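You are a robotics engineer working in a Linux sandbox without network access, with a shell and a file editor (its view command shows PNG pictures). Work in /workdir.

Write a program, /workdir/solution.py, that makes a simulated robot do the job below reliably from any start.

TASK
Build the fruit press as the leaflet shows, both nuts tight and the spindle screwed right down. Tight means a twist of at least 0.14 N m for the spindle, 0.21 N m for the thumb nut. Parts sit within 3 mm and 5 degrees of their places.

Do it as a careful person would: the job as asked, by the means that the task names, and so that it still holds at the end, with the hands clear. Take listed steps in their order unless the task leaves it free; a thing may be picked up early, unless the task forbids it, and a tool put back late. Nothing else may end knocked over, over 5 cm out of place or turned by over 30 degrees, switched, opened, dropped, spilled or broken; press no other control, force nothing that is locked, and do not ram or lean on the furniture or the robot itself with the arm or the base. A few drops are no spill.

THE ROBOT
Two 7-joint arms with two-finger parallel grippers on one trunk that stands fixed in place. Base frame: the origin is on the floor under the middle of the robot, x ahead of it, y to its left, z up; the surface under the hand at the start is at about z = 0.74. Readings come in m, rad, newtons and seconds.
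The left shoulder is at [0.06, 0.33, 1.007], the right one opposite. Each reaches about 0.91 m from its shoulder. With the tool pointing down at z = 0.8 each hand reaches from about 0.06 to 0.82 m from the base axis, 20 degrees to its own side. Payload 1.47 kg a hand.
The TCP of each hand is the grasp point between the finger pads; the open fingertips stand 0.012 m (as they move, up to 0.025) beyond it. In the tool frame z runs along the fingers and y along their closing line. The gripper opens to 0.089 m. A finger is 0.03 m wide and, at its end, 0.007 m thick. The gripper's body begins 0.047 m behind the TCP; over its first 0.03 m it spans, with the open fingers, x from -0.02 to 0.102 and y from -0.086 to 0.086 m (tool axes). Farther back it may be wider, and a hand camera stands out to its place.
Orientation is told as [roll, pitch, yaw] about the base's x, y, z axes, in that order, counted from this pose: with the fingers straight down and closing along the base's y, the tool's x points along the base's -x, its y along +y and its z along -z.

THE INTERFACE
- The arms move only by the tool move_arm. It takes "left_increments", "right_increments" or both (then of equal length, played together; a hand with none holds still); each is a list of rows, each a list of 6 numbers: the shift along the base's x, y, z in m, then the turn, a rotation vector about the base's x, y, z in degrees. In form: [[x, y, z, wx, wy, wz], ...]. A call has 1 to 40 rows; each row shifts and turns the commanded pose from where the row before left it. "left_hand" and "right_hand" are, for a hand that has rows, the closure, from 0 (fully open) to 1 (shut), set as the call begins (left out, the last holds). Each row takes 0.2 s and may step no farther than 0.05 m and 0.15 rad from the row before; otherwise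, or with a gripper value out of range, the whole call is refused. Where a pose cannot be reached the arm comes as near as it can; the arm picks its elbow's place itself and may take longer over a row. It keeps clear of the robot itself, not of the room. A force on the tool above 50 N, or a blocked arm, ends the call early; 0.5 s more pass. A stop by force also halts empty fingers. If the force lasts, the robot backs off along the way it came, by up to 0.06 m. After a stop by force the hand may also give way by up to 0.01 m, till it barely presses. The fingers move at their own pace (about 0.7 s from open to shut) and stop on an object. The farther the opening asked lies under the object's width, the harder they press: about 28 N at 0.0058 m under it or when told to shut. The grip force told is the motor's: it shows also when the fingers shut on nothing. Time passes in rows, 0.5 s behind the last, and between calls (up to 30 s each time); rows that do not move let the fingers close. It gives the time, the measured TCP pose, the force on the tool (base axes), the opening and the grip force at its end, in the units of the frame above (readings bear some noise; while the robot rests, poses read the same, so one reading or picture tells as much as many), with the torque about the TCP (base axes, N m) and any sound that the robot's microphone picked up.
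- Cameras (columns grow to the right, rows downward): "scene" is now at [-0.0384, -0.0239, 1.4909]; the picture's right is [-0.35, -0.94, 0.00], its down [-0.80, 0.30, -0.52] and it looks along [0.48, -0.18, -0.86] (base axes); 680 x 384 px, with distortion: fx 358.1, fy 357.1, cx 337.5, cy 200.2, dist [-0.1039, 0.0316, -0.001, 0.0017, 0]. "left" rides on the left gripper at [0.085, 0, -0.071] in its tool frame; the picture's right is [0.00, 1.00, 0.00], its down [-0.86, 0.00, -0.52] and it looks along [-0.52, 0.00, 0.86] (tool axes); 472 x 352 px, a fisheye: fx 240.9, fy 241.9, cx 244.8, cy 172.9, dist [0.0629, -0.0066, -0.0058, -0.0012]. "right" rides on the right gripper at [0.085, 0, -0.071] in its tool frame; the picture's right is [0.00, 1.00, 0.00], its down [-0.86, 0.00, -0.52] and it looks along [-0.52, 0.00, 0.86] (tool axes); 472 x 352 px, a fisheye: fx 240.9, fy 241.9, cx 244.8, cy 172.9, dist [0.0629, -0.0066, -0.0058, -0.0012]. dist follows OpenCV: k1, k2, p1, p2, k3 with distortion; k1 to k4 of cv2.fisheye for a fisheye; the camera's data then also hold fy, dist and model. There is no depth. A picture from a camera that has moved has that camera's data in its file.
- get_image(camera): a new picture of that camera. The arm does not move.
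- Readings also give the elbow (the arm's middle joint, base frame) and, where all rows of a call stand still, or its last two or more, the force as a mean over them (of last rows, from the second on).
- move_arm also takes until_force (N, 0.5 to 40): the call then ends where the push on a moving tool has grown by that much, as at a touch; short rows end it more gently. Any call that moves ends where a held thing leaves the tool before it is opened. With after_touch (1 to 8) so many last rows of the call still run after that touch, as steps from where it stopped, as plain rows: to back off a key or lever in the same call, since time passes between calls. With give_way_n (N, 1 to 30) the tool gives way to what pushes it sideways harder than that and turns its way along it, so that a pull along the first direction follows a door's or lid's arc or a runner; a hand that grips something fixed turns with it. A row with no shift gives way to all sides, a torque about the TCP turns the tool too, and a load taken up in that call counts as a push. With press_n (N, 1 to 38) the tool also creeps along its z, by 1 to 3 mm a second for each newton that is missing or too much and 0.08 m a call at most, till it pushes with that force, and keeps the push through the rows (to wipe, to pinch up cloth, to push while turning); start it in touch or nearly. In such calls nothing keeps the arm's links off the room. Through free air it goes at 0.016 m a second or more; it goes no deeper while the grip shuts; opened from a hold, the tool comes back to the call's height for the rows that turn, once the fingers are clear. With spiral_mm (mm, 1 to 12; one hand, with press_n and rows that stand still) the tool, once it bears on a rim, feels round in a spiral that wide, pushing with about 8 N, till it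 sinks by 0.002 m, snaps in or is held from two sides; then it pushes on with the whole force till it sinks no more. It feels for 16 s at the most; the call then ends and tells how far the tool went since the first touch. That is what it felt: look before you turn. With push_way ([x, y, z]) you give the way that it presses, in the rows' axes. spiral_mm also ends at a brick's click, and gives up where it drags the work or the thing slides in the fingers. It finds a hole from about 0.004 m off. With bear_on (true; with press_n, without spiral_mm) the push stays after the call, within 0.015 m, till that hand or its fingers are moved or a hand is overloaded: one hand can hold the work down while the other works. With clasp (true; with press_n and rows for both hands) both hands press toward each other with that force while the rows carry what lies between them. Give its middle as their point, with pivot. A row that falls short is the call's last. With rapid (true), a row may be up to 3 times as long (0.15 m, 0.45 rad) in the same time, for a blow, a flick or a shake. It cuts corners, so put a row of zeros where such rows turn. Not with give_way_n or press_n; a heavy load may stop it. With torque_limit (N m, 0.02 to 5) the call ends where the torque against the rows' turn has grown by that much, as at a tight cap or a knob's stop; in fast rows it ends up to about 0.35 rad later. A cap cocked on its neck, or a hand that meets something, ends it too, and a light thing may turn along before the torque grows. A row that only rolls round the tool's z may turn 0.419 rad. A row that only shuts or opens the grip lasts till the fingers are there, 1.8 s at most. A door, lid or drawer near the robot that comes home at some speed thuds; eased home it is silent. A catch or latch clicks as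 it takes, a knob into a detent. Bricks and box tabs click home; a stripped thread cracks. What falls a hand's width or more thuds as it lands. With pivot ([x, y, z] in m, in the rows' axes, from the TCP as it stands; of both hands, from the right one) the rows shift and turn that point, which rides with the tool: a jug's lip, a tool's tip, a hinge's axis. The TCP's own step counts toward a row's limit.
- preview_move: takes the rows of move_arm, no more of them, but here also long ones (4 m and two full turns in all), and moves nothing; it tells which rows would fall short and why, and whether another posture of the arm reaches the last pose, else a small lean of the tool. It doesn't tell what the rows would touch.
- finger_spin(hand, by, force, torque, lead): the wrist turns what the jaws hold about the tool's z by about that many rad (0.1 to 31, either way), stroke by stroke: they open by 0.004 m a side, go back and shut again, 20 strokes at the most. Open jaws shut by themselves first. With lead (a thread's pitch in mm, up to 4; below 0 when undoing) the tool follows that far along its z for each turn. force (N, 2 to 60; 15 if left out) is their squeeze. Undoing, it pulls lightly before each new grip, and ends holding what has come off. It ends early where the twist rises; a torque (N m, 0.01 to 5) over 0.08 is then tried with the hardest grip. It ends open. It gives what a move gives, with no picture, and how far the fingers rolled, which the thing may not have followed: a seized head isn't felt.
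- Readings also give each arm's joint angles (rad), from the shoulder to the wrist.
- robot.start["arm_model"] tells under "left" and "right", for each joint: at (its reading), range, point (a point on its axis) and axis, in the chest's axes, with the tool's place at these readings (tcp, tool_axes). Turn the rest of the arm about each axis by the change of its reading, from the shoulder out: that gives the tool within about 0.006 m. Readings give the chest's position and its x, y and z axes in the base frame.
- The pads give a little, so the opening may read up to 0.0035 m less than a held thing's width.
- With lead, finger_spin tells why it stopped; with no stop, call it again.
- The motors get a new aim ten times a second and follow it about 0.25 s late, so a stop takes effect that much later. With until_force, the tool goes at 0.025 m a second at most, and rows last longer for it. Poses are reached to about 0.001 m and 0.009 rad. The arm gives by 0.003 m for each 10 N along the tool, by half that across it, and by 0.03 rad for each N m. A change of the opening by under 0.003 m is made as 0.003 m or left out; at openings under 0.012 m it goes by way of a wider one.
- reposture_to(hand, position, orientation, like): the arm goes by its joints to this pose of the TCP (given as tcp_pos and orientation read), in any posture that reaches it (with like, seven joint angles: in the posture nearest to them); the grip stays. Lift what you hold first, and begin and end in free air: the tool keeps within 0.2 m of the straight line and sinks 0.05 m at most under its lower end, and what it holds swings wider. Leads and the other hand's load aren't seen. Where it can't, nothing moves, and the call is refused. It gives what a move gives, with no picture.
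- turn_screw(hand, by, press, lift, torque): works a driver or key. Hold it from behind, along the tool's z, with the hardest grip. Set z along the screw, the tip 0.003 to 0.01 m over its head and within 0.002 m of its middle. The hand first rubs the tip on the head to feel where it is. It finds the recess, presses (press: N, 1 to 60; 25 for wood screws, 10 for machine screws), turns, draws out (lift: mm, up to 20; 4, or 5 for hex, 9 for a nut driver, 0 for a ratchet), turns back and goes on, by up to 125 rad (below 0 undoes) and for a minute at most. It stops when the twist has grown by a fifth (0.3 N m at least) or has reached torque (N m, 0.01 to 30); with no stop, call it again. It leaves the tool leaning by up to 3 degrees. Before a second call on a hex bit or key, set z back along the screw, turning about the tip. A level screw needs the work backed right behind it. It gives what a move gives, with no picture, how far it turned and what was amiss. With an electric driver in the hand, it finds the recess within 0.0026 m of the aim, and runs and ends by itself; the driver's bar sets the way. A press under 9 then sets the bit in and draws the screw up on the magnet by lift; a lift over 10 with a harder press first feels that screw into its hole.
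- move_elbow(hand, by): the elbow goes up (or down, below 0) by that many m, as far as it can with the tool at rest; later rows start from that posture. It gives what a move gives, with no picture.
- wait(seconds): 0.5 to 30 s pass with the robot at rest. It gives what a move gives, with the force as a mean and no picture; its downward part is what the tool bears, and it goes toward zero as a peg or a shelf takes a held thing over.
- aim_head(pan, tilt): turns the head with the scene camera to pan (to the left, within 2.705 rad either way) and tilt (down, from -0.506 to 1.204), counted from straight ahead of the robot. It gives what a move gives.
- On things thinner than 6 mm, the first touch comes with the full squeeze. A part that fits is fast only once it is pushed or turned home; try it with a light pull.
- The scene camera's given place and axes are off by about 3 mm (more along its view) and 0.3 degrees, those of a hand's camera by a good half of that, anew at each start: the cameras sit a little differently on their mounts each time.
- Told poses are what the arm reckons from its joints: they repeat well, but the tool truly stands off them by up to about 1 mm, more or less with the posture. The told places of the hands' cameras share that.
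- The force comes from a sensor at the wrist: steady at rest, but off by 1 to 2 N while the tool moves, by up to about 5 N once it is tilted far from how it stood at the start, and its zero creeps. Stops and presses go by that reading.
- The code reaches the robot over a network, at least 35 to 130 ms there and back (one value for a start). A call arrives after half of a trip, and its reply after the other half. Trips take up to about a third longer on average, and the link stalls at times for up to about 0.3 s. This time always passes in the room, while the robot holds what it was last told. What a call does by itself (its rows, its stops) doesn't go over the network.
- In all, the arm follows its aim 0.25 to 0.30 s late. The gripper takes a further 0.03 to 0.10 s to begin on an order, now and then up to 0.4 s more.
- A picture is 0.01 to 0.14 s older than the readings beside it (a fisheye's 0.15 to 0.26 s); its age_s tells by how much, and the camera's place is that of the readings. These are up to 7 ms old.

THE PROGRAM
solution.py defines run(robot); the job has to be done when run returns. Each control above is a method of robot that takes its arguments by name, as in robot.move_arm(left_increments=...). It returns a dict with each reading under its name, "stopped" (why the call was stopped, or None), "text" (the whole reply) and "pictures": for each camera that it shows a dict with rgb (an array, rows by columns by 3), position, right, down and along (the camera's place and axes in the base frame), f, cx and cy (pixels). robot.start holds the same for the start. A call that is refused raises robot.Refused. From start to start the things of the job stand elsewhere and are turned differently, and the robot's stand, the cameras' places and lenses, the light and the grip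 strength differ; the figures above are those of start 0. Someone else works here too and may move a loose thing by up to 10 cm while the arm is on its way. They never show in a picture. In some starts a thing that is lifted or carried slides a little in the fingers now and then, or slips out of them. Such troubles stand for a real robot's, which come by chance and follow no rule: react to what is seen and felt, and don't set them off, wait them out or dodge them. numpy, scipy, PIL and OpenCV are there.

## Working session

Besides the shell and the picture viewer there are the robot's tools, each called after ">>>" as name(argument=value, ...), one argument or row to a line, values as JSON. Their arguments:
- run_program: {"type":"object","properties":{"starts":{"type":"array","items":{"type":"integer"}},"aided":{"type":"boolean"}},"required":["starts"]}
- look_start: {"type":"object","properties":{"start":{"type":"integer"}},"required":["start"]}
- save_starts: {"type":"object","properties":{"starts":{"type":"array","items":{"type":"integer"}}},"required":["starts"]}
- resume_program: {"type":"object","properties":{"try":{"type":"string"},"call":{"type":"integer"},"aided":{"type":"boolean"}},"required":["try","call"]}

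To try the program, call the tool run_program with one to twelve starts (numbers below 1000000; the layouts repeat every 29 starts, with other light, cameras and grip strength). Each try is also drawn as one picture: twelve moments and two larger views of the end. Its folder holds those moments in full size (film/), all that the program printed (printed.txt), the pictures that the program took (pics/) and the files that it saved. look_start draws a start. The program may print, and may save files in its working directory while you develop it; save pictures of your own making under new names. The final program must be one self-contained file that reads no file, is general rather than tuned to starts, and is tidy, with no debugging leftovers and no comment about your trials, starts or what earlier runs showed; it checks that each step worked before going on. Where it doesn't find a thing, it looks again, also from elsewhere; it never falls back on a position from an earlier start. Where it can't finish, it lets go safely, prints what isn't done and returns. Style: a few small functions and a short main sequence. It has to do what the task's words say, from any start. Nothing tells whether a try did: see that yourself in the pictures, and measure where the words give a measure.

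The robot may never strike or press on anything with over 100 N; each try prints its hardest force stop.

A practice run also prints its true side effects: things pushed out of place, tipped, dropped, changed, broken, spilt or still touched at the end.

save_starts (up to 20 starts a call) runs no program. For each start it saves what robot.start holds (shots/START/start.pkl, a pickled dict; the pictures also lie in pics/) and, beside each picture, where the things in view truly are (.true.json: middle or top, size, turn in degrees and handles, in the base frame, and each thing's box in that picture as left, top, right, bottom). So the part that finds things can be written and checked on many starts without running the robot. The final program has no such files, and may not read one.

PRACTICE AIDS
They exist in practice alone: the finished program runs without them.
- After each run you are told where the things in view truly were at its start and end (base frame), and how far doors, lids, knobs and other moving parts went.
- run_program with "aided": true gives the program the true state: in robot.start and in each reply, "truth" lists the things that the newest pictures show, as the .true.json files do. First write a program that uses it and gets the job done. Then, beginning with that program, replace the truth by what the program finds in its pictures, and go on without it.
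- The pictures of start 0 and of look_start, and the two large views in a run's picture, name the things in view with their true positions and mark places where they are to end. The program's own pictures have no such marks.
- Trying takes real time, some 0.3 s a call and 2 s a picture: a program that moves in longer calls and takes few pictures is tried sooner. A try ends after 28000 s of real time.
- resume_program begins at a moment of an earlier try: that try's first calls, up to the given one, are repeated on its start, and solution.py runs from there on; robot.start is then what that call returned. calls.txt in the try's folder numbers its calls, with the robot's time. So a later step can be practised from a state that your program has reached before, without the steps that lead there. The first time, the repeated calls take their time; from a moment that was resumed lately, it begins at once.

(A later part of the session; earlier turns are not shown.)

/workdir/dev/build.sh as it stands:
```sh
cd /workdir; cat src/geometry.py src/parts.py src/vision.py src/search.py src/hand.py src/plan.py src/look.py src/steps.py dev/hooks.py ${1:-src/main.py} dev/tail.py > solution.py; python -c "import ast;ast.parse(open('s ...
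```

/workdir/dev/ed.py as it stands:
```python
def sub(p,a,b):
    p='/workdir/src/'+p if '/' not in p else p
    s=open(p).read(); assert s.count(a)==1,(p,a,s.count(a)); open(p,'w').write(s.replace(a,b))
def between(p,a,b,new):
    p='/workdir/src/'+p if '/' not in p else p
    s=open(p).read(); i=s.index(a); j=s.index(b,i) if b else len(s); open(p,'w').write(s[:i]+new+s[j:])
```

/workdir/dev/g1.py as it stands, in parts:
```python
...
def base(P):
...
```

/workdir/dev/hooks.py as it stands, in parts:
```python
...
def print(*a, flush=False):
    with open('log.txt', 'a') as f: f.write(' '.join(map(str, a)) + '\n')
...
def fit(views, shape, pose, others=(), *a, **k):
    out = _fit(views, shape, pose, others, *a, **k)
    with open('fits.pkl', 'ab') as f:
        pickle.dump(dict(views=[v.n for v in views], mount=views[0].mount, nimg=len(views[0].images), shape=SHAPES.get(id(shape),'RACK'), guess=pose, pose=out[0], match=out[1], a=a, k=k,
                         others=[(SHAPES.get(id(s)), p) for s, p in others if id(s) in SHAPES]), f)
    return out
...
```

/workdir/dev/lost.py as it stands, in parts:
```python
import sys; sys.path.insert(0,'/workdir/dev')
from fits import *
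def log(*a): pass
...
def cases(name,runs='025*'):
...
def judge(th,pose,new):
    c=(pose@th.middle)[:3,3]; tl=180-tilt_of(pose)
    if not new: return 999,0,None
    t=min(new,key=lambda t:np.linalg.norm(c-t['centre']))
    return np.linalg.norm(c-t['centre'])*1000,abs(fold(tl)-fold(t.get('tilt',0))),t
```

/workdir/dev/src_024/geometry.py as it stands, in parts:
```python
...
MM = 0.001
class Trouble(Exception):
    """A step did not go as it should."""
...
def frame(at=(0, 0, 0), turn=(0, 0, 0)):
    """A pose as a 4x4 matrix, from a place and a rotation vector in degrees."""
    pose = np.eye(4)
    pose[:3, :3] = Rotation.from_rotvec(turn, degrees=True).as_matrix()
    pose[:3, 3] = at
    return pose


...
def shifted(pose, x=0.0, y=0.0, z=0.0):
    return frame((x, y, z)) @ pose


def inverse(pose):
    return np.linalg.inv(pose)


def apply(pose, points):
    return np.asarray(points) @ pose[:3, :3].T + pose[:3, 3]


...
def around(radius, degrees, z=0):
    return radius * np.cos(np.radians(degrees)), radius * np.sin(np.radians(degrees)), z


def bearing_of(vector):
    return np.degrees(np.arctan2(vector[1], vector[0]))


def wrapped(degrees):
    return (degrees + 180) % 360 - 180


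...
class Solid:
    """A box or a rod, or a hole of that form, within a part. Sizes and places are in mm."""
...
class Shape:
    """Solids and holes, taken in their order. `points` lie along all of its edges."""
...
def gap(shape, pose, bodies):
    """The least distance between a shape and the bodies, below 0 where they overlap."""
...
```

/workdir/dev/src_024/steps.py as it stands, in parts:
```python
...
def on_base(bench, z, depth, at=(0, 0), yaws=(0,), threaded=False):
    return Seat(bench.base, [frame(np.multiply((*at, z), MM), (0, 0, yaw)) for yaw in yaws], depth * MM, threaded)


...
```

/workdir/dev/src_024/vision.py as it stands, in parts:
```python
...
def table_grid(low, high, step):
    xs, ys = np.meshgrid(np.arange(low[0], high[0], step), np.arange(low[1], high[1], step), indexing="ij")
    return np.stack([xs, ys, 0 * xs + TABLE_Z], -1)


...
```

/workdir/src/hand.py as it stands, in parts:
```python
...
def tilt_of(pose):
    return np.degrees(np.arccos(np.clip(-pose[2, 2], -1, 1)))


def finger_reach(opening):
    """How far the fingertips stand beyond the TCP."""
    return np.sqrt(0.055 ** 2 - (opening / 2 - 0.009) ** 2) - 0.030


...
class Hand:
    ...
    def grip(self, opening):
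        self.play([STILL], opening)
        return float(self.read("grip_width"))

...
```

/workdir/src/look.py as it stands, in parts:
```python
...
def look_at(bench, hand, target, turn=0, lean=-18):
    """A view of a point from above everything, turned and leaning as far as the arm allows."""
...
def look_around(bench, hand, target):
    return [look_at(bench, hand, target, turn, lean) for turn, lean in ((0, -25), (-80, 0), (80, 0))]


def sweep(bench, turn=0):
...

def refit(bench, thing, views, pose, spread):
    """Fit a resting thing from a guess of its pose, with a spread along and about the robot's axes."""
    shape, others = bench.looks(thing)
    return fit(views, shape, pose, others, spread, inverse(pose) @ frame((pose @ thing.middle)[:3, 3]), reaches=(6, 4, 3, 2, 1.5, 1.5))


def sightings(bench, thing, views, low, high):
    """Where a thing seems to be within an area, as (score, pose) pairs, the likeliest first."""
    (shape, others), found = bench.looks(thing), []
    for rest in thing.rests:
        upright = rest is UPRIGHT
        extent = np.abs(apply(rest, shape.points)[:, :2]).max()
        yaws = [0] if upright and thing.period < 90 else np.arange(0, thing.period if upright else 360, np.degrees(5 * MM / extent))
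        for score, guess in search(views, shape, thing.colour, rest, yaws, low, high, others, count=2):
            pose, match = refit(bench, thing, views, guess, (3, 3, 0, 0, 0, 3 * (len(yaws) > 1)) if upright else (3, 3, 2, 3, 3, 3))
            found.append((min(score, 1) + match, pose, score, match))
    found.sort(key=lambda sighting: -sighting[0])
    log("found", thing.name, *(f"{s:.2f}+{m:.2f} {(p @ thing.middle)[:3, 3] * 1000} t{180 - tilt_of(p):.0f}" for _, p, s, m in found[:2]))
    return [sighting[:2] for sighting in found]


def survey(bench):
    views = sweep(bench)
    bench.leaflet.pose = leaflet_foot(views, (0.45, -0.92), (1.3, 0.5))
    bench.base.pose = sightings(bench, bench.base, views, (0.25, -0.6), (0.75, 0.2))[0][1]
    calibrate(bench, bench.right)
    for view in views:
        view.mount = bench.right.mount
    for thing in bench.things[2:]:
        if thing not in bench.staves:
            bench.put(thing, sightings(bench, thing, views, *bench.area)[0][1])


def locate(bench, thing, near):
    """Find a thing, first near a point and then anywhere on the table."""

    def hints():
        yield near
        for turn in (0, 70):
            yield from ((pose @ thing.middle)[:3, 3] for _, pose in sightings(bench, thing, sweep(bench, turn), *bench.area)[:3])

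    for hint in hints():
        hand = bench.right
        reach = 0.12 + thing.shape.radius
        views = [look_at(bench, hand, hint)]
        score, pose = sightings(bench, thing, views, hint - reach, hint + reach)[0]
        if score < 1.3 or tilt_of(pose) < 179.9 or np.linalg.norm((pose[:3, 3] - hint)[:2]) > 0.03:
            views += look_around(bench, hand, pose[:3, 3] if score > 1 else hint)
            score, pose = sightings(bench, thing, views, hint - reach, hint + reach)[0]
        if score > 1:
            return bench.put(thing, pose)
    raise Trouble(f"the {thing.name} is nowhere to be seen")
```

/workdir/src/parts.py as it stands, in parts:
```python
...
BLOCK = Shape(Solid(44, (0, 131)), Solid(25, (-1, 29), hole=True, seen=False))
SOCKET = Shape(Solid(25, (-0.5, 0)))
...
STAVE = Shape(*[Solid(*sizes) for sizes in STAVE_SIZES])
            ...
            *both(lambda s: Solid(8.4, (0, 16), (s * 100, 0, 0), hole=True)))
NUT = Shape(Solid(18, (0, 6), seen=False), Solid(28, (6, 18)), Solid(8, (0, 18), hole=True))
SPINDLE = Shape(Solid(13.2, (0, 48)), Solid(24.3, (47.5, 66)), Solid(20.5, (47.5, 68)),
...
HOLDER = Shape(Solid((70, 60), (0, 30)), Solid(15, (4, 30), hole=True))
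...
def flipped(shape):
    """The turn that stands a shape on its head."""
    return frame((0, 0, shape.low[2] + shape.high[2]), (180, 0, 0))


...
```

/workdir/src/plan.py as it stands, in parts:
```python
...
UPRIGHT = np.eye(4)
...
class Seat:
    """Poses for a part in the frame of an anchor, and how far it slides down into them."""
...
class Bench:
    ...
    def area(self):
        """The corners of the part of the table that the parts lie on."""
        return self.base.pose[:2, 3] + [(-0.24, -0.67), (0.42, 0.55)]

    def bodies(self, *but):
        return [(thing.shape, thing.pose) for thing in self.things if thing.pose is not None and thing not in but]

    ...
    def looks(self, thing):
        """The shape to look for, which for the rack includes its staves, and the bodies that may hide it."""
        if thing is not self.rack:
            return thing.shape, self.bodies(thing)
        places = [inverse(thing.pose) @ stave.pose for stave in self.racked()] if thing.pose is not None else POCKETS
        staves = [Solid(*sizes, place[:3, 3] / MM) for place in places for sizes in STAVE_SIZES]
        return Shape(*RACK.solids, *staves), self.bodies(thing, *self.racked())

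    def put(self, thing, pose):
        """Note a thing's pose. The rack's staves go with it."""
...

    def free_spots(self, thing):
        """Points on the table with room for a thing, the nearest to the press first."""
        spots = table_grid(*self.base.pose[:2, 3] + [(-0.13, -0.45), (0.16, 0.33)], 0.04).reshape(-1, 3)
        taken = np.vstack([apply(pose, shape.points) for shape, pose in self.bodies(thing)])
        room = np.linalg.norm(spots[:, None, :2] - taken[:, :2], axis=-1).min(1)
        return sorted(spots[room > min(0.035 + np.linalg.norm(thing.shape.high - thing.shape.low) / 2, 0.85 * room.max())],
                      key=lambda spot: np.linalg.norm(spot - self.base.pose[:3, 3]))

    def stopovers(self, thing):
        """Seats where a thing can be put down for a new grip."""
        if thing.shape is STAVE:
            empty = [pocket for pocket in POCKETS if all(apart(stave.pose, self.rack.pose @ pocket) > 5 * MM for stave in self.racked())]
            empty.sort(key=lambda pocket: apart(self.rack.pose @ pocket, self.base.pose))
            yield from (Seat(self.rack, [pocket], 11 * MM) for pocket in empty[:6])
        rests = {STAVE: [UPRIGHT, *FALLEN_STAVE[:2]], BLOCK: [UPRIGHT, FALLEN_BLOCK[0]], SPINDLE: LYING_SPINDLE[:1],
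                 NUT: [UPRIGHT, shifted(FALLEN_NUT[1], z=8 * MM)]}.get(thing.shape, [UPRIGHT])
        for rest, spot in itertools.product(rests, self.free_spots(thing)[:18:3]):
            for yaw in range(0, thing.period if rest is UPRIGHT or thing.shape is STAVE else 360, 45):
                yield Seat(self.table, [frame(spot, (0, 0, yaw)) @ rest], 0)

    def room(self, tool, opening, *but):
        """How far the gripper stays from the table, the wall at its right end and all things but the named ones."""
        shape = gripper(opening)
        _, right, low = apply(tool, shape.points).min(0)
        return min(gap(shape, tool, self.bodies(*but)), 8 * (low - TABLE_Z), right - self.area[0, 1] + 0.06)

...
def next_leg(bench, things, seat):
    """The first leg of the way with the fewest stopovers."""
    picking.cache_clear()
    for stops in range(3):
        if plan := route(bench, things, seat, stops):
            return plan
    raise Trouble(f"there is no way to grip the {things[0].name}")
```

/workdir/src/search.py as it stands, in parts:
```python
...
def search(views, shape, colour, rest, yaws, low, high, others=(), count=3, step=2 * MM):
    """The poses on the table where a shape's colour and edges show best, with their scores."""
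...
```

```bash
cd /workdir; cat > /tmp/e.py <<'E'
import sys; sys.path.insert(0,'/workdir/dev')
from ed import *
P,L,S='plan.py','look.py','steps.py'
between(P,'    def free_spots','    def stopovers','''    def free_spots(self, thing, rest):
        """Poses like the given one on free parts of the table, well apart, the nearest to the press first."""
        rest = shifted(rest, *-(rest @ thing.middle)[:2, 3])
        spots = table_grid(*self.base.pose[:2, 3] + [(-0.15, -0.45), (0.16, 0.4)], 0.025).reshape(-1, 3)
        taken = np.vstack([apply(pose, shape.points) for shape, pose in self.bodies(thing)])
        room = np.linalg.norm(spots[:, None, :2] - taken[:, :2], axis=-1).min(1)
        spots = spots[room > min(0.04 + np.hypot(*apply(rest, thing.shape.points).T[:2]).max(), 0.85 * room.max())]
        found = []
        for spot in sorted(spots, key=lambda spot: np.linalg.norm(spot - self.base.pose[:3, 3])):
            if all(np.linalg.norm(spot - other) > 0.06 for other in found):
                found.append(spot)
        return [(frame(spot), rest) for spot in found[:8]]

''')
between(P,'    def free_spots','    def stopovers','''    def free_spots(self, thing, rest):
        """Points on the table with room for a thing turned as given, well apart, the nearest to the press first."""
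        spots = table_grid(*self.base.pose[:2, 3] + [(-0.15, -0.45), (0.16, 0.4)], 0.025).reshape(-1, 3)
        taken = np.vstack([apply(pose, shape.points) for shape, pose in self.bodies(thing)])
        room = np.linalg.norm(spots[:, None, :2] - taken[:, :2], axis=-1).min(1)
        needed, found = 0.04 + np.ptp(apply(rest, thing.shape.points)[:, :2], axis=0).max() / 2, []
        for spot in sorted(spots[room > min(needed, 0.85 * room.max())], key=lambda spot: np.linalg.norm(spot - self.base.pose[:3, 3])):
            if all(np.linalg.norm(spot - other) > 0.06 for other in found):
                found.append(spot)
        return found[:8]

''')
between(P,'        for rest, spot in itertools','    def room','''        for rest in rests:
            turn = thing.period if rest is UPRIGHT or thing.shape is STAVE else 360
            for spot, yaw in itertools.product(self.free_spots(thing, rest), range(0, turn, 45)):
                yield Seat(self.table, [frame(spot, (0, 0, yaw)) @ rest], 0)

''')
between(L,'def refit','def survey','''def refit(bench, thing, views, pose, spread):
    """Fit a resting thing from a guess of its pose, with a spread along and about the robot's axes."""
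    shape, others = bench.looks(thing)
    return fit(views, shape, pose, others, spread, inverse(pose) @ frame((pose @ thing.middle)[:3, 3]), reaches=(6, 4, 3, 2, 1.5, 1.5))


def sightings(bench, thing, views, around=None):
    """Where a thing seems to be, around a point or anywhere, as (score, pose) pairs, the likeliest first."""
    (shape, others), found = bench.looks(thing), []
    area = bench.area if around is None else np.clip(around[:2] + np.c_[[-1, 1]] * (0.12 + shape.radius), *bench.area)
    kin = [body for body in others if body[0] is shape]
    masked = kin if shape is STAVE else [body for body in others if body[0] is not HOLDER]
    for rest in thing.rests:
        round_, extent = thing.period < 90 and abs(rest[2, 2]) > 0.999, np.abs(apply(rest, shape.points)[:, :2]).max()
        yaws = [0] if round_ else np.arange(0, thing.period if rest is UPRIGHT else 360, np.degrees(5 * MM / extent))
        spread = (3, 3, 0, 0, 0, 3 * (not round_)) if rest is UPRIGHT or round_ else (3, 3, 4, 5, 5, 5) if shape is STAVE else (3, 3, 2, 3, 3, 3)
        for score, guess in search(views, shape, thing.colour, rest, yaws, *area, masked, count=2):
            pose, match = refit(bench, thing, views, guess, spread)
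            found.append((min(score, 1) + match - (gap(shape, pose, kin) < -3.5 * MM), pose, score, match))
    found.sort(key=lambda sighting: -sighting[0])
    log("found", thing.name, *(f"{s:.2f}+{m:.2f} {(p @ thing.middle)[:3, 3] * 1000} t{180 - tilt_of(p):.0f}" for _, p, s, m in found[:2]))
    return [sighting[:2] for sighting in found]


''')
sub(L,'around=None):','near=None):')
sub(L,'around a point or anywhere','near a point or anywhere')
sub(L,'if around is None else np.clip(around[:2]','if near is None else np.clip(near[:2]')
sub(L,'sightings(bench, bench.base, views, (0.25, -0.6), (0.75, 0.2))[0][1]','sightings(bench, bench.base, views)[0][1]')
sub(L,'sightings(bench, thing, views, *bench.area)[0][1])','sightings(bench, thing, views)[0][1])')
sub(P,'''        return self.base.pose[:2, 3] + [(-0.24''','''        if self.base.pose is None:
            return np.array([(0.25, -0.6), (0.75, 0.2)])
        return self.base.pose[:2, 3] + [(-0.24''')
between(L,'def locate',None,'''def socket_down(bench, pose):
    """The block's pose, or that with its ends swapped: whichever lays its socket where the pictures show one."""
    hand, poses, views = bench.right, (pose, pose @ flipped(BLOCK)), []
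    for end in poses:
        turn = wrapped(bearing_of(-end[:3, 2]) - bearing_of(end[:3, 3] - hand.shoulder))
        views += [look_at(bench, hand, end[:3, 3], turn * (tilt_of(end) > 45), 20)] if tilt_of(end) < 135 else []
    matches = [fit(views, SOCKET, end, [(BLOCK, end), *bench.bodies(bench.block)], (1.5, 1.5, 2, 0, 0, 0))[1] for end in poses]
    log("socket", *matches)
    return poses[np.argmax([match or 0.4 for match in matches])]


def locate(bench, thing, near):
    """Find a thing, first near a point and then anywhere on the table."""

    def hints():
        yield near
        for turn in (0, 70):
            yield from ((pose @ thing.middle)[:3, 3] for _, pose in sightings(bench, thing, sweep(bench, turn))[:3])

    hand, enough = bench.right, 1.35 if thing.shape is STAVE else 1
    for hint in hints():
        views = [look_at(bench, hand, hint)]
        score, pose = sightings(bench, thing, views, hint)[0]
        if bench.mishaps or score < 1.3 or tilt_of(pose) < 179.9 or np.linalg.norm((pose[:3, 3] - hint)[:2]) > 0.03:
            views += look_around(bench, hand, (pose @ thing.middle)[:3, 3] if score > enough else hint)
            score, pose = sightings(bench, thing, views, hint)[0]
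        if score > enough:
            return bench.put(thing, socket_down(bench, pose) if thing is bench.block and len(views) > 1 else pose)
    raise Trouble(f"the {thing.name} is nowhere to be seen")
''')
E
python /tmp/e.py; cat > /tmp/t6.py <<'E'
import sys; sys.path.insert(0,'/workdir/dev')
from lost import *
def d(p):
    g=p.grip.pose; tip=apply(g,(0,0,finger_reach(p.grip.width)))*1000
    return '%s:w%.0f,z%.0f,l%.0f>%s'%(p.hand.side[0],p.grip.width*1000,tip[2],tilt_of(g),p.seat.anchor.name[0]+('%.0f'%(180-tilt_of(p.goal)) if p.seat.anchor.name=='table' else ''))
def sim(b,th,seat):
    out=[]; t0=time.time()
    for _ in range(4):
        try: p=next_leg(b,[th],seat)
        except Trouble: out.append('NONE'); break
        out.append(d(p)); th.pose=p.goal
        if p.seat is seat: break
    return ' '.join(out)+' %.0fs'%(time.time()-t0)
name,part=sys.argv[1],int(sys.argv[2])
for i,(tag,b,th,V,s,new) in enumerate(cases(name)):
    if i%2!=part: continue
    if name=='stave' and th.pose is None and all(t['tilt']<2 and t['centre'][2]<0.803 for t in new): continue
    f=sightings(b,th,V,s['near']); sc,pose=f[0]; e,a,t=judge(th,pose,new); th.pose=pose
    if name=='stave':
        b.plate.pose=b.base.pose@frame((0,0,.034)); b.block.pose=b.base.pose@frame((0,0,.048)); seat=on_base(b,34,16,around(55,180)[:2],[270])
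        seen={(k['tilt'],round(k['centre'][2]*1000-740)) for k in new}
        if e<4 and t['tilt']<14 and t['centre'][2]<0.803: print(tag[5:],'pocket %.2f t%d'%(sc,t['tilt'])); continue
    else: seat={'block':on_base(b,48,28),'nut':on_base(b,208,6,(0,100),threaded=True)}[name]
    if name=='nut': b.bar.pose=b.base.pose@frame((0,0,.184),(0,0,90))
    print(tag[5:],'%.2f t%.0f z%.0f err %.0f/%.0f'%(sc,180-tilt_of(pose),(pose@th.middle)[2,3]*1000-740,e,a),'next',[('%.2f t%.0f'%(x,180-tilt_of(p))) for x,p in f[1:2]][0],sim(b,th,seat),flush=True)
E
export OMP_NUM_THREADS=1; (timeout 560 python /tmp/t6.py nut 0 >/tmp/o1 2>&1 & timeout 560 python /tmp/t6.py nut 1 >/tmp/o2 2>&1; wait); sort /tmp/o1 /tmp/o2
```

```text
21:10 1.78 t0 z9 err 999/0 next 1.75 t180 r:w30,z4,l0>b 0s
21:9 1.78 t0 z9 err 999/0 next 1.73 t180 r:w30,z4,l0>b 0s
22:10 1.83 t0 z9 err 999/0 next 1.73 t180 r:w30,z4,l0>b 0s
22:9 1.82 t0 z9 err 999/0 next 1.76 t180 r:w30,z4,l0>b 0s
23:10 1.67 t180 z9 err 999/0 next 1.58 t0 r:w30,z6,l135>t90 r:w30,z12,l45>b 3s
23:9 1.70 t180 z9 err 999/0 next 1.62 t0 r:w30,z6,l135>t90 r:w30,z12,l45>b 3s
24:9 1.63 t0 z9 err 999/0 next 1.53 t180 r:w30,z4,l0>b 2s
25:10 1.76 t0 z9 err 999/0 next 1.74 t180 r:w30,z4,l0>b 0s
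25:9 1.74 t180 z9 err 999/0 next 1.63 t0 r:w30,z6,l135>t90 r:w30,z10,l30>b 14s
26:10 1.66 t180 z9 err 999/0 next 1.51 t0 r:w30,z6,l135>t90 r:w30,z10,l30>b 5s
26:9 1.70 t180 z9 err 999/0 next 1.59 t0 r:w30,z6,l135>t90 r:w30,z10,l30>b 5s
27:10 1.72 t180 z9 err 999/0 next 1.66 t0 r:w30,z6,l135>t90 r:w30,z10,l30>b 7s
27:9 1.75 t180 z9 err 999/0 next 1.66 t0 r:w30,z6,l135>t90 r:w30,z10,l30>b 7s
28:10 1.81 t0 z9 err 999/0 next 1.76 t180 r:w30,z4,l0>b 0s
28:9 1.86 t0 z9 err 999/0 next 1.82 t180 r:w30,z4,l0>b 0s
3:9 1.10 t0 z9 err 999/0 next 0.97 t52 NONE 134s
7:10 1.82 t0 z9 err 999/0 next 1.60 t180 r:w30,z7,l15>b 0s
7:9 1.78 t0 z9 err 999/0 next 1.76 t180 r:w30,z4,l0>b 0s
```

```bash
cd /workdir; sed -i 's/^NUT = Shape(Solid(18, (0, 6), seen=False), /NUT = Shape(Solid(18, (0, 6), seen=False), Solid(18, (0, 0.1)), /' src/parts.py; cat > /tmp/t7.py <<'E'
import sys; sys.path.insert(0,'/workdir/dev')
from lost import *
for i,(tag,b,th,V,s,new) in enumerate(cases('nut')):
    out=[]
    for W in (V,V[3:]):
        f=sightings(b,th,W,s['near']); best={}
        for sc,p in f: best.setdefault(min((0,50,90,180),key=lambda a:abs(a-(180-tilt_of(p)))),sc)
        out.append(' '.join('%d:%.2f'%kv for kv in best.items()))
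    print(tag[5:],' | '.join(out))
E
export OMP_NUM_THREADS=1; (python /tmp/t7.py > /tmp/o3 & timeout 570 python /tmp/t6.py block 0 >/tmp/o1 2>&1 ; timeout 300 python /tmp/t6.py block 1 >/tmp/o2 2>&1; wait); cat /tmp/o3; sort /tmp/o1 /tmp/o2
```

```text
21:9 0:1.78 50:1.44 180:1.43 90:1.31 | 0:1.89 50:1.67 180:1.48 90:1.38
21:10 0:1.78 180:1.71 50:1.54 90:1.32 | 0:1.82 180:1.78 50:1.61 90:1.41
22:9 0:1.82 180:1.45 50:1.44 90:1.30 | 0:1.94 50:1.66 180:1.51 90:1.39
22:10 0:1.83 180:1.40 50:1.40 90:1.28 | 0:1.84 50:1.53 180:1.51 90:1.44
23:9 180:1.70 0:1.62 50:1.43 90:1.27 | 0:1.73 180:1.72 90:1.59 50:1.49
23:10 180:1.63 0:1.58 50:1.57 90:1.36 | 50:1.69 180:1.55 0:1.55 90:1.51
24:9 0:1.63 180:1.44 90:1.33 50:0.73 | 0:1.60 90:1.46 50:1.45 180:1.41
25:9 180:1.69 0:1.63 50:1.49 90:1.34 | 180:1.75 0:1.75 50:1.52 90:1.46
25:10 0:1.76 180:1.67 50:1.51 90:1.37 | 0:1.88 180:1.68 50:1.67 90:1.45
26:9 180:1.63 0:1.59 50:1.55 90:1.31 | 180:1.65 0:1.43 50:1.35 90:1.34
26:10 180:1.58 50:1.57 0:1.51 90:1.34 | 50:1.62 0:1.56 180:1.53 90:1.39
27:9 180:1.75 0:1.66 50:1.55 90:1.30 | 0:1.77 180:1.70 50:1.60 90:1.52
27:10 180:1.67 0:1.66 50:1.61 90:1.25 | 0:1.73 50:1.64 180:1.47 90:1.47
28:9 0:1.86 50:1.54 180:1.49 90:1.30 | 0:1.95 50:1.65 180:1.54 90:1.38
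28:10 0:1.81 50:1.55 180:1.45 90:1.45 | 0:1.83 50:1.57 180:1.50 90:1.33
3:9 0:1.10 90:0.95 50:0.90 180:0.68 | 50:0.91 0:0.87 90:0.82 180:0.71
7:9 0:1.78 50:1.59 180:1.44 90:1.32 | 0:1.89 50:1.65 180:1.49 90:1.45
7:10 0:1.82 50:1.52 180:1.42 90:1.27 | 0:1.84 50:1.52 180:1.51 90:1.49
21:0 1.36 t89 z21 err 2/1 next 0.93 t90 r:w44,z107,l55>b 2s
22:0 1.73 t0 z65 err 1/0 next 0.69 t90 r:w44,z100,l0>b 0s
23:0 1.31 t90 z22 err 7/0 next 1.03 t88 r:w44,z107,l55>b 3s
25:0 1.41 t89 z22 err 2/1 next 0.94 t89 r:w44,z19,l135>t90 r:w44,z108,l30>b 3s
26:0 0.65 t76 z38 err 6/2 next 0.57 t0 r:w44,z111,l45>b 0s
27:0 1.58 t89 z22 err 1/1 next 1.25 t86 r:w44,z107,l55>b 3s
28:0 1.72 t0 z65 err 2/0 next 0.52 t90 r:w44,z100,l0>b 0s
3:0 1.45 t91 z21 err 2/1 next 1.05 t81 r:w44,z107,l55>b 1s
7:0 0.58 t91 z26 err 773/1 next 0.57 t90 r:w44,z111,l45>b 2s
```

```bash
cd /workdir; export OMP_NUM_THREADS=1; (timeout 1500 python /tmp/t6.py stave 0 >/tmp/o1 2>&1 & timeout 1500 python /tmp/t6.py stave 1 >/tmp/o2 2>&1; wait); sort /tmp/o1 /tmp/o2 | grep -v pocket; echo; sort /tmp/o1 /tmp/o2 | grep pocket | tr '\n' ';'
```

```text
Still running in the background as job /tmp/bash_jobs.1000/9a93d5b55e19 (pid 4280).
```

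```bash
cd /workdir; cat > /tmp/t8.py <<'E'
import sys; sys.path.insert(0,'/workdir/dev')
from lost import *
for name,shape,marks in (('nut',NUT,[Shape(Solid(d,(-0.5,0))) for d in (16,17,18)]),('block',BLOCK,[Shape(Solid(d,(-0.5,0))) for d in (25,27)])):
  for i,(tag,b,th,V,s,new) in enumerate(cases(name)):
    if name=='nut': th.rests=[UPRIGHT]
    pose=sightings(b,th,V,s['near'])[0][1]
    print(name,tag[5:],[[round(fit(W,m,e,[(shape,e),*b.bodies(th)],(1.5,1.5,2,0,0,0))[1],2) for e in (pose,pose@flipped(shape))] for m in marks for W in (V,V[1:2])])
E
OMP_NUM_THREADS=1 python /tmp/t8.py
```

```text
nut 21:9 [[0.0, 0.53], [0.0, 0.47], [0.0, 0.58], [0.0, 0.5], [0.0, 0.44], [0.0, 0.46]]
nut 21:10 [[0.0, 0.49], [0.0, 0.39], [0.0, 0.46], [0.0, 0.47], [0.97, 0.6], [0.0, 0.44]]
nut 22:9 [[0.0, 0.52], [0.0, 0.46], [0.0, 0.44], [0.0, 0.51], [0.0, 0.52], [0.0, 0.5]]
nut 22:10 [[0.0, 0.5], [0.0, 0.49], [0.0, 0.55], [0.0, 0.51], [0.0, 0.52], [0.0, 0.49]]
nut 23:9 [[0.0, 0.6], [0.0, 0.71], [0.0, 0.71], [0.0, 0.8], [0.0, 0.78], [0.0, 0.8]]
nut 23:10 [[0.0, 0.55], [0.0, 0.65], [0.0, 0.62], [0.0, 0.81], [0.0, 0.72], [0.0, 0.89]]
nut 24:9 [[0.0, 0.61], [0.0, 0.71], [0.0, 0.62], [0.0, 0.74], [0.0, 0.61], [0.0, 0.7]]
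nut 25:9 [[0.0, 0.5], [0.0, 0.43], [0.0, 0.5], [0.0, 0.48], [0.0, 0.58], [0.0, 0.54]]
nut 25:10 [[0.0, 0.55], [0.0, 0.48], [0.0, 0.51], [0.0, 0.49], [0.0, 0.41], [0.0, 0.45]]
nut 26:9 [[0.0, 0.54], [0.0, 0.54], [0.0, 0.58], [0.0, 0.6], [0.0, 0.62], [0.0, 0.67]]
nut 26:10 [[0.0, 0.55], [0.0, 0.64], [0.0, 0.56], [0.0, 0.74], [0.0, 0.53], [0.0, 0.79]]
nut 27:9 [[0.0, 0.64], [0.0, 0.71], [0.0, 0.76], [0.0, 0.84], [0.0, 0.82], [0.0, 0.85]]
nut 27:10 [[0.0, 0.59], [0.0, 0.73], [0.0, 0.67], [0.0, 0.81], [0.0, 0.7], [0.0, 0.8]]
nut 28:9 [[0.0, 0.42], [0.0, 0.47], [0.0, 0.56], [0.0, 0.5], [0.0, 0.41], [0.0, 0.48]]
nut 28:10 [[0.0, 0.47], [0.0, 0.46], [0.0, 0.42], [0.0, 0.49], [0.0, 0.47], [0.0, 0.46]]
nut 3:9 [[0.0, 0.45], [0.0, 0.45], [0.0, 0.52], [0.0, 0.54], [0.98, 0.54], [0.98, 0.58]]
nut 7:9 [[0.0, 0.55], [0.0, 0.47], [0.0, 0.42], [0.0, 0.46], [0.0, 0.4], [0.0, 0.42]]
nut 7:10 [[0.0, 0.47], [0.0, 0.47], [0.0, 0.51], [0.0, 0.44], [0.0, 0.53], [0.0, 0.49]]
block 21:0 [[0.7, 0.0], [0.0, 0.0], [0.63, 0.0], [0.0, 0.0]]
block 22:0 [[0.0, 0.0], [0.0, 0.01], [0.0, 0.0], [0.0, 0.0]]
block 23:0 [[0.0, 0.29], [0.0, 0.33], [0.0, 0.31], [0.0, 0.4]]
block 25:0 [[0.49, 0.0], [0.46, 0.0], [0.5, 0.0], [0.51, 0.0]]
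block 26:0 [[0.0, 0.66], [0.0, 0.8], [0.0, 0.55], [0.0, 0.65]]
block 27:0 [[0.73, 0.0], [0.0, 0.0], [0.67, 0.0], [0.0, 0.0]]
block 28:0 [[0.0, 0.02], [0.0, 0.04], [0.0, 0.01], [0.0, 0.02]]
block 3:0 [[0.0, 0.74], [0.0, 0.0], [0.0, 0.71], [0.0, 0.0]]
block 7:0 [[0.0, 0.12], [0.0, 0.0], [0.0, 0.12], [0.0, 0.0]]
```

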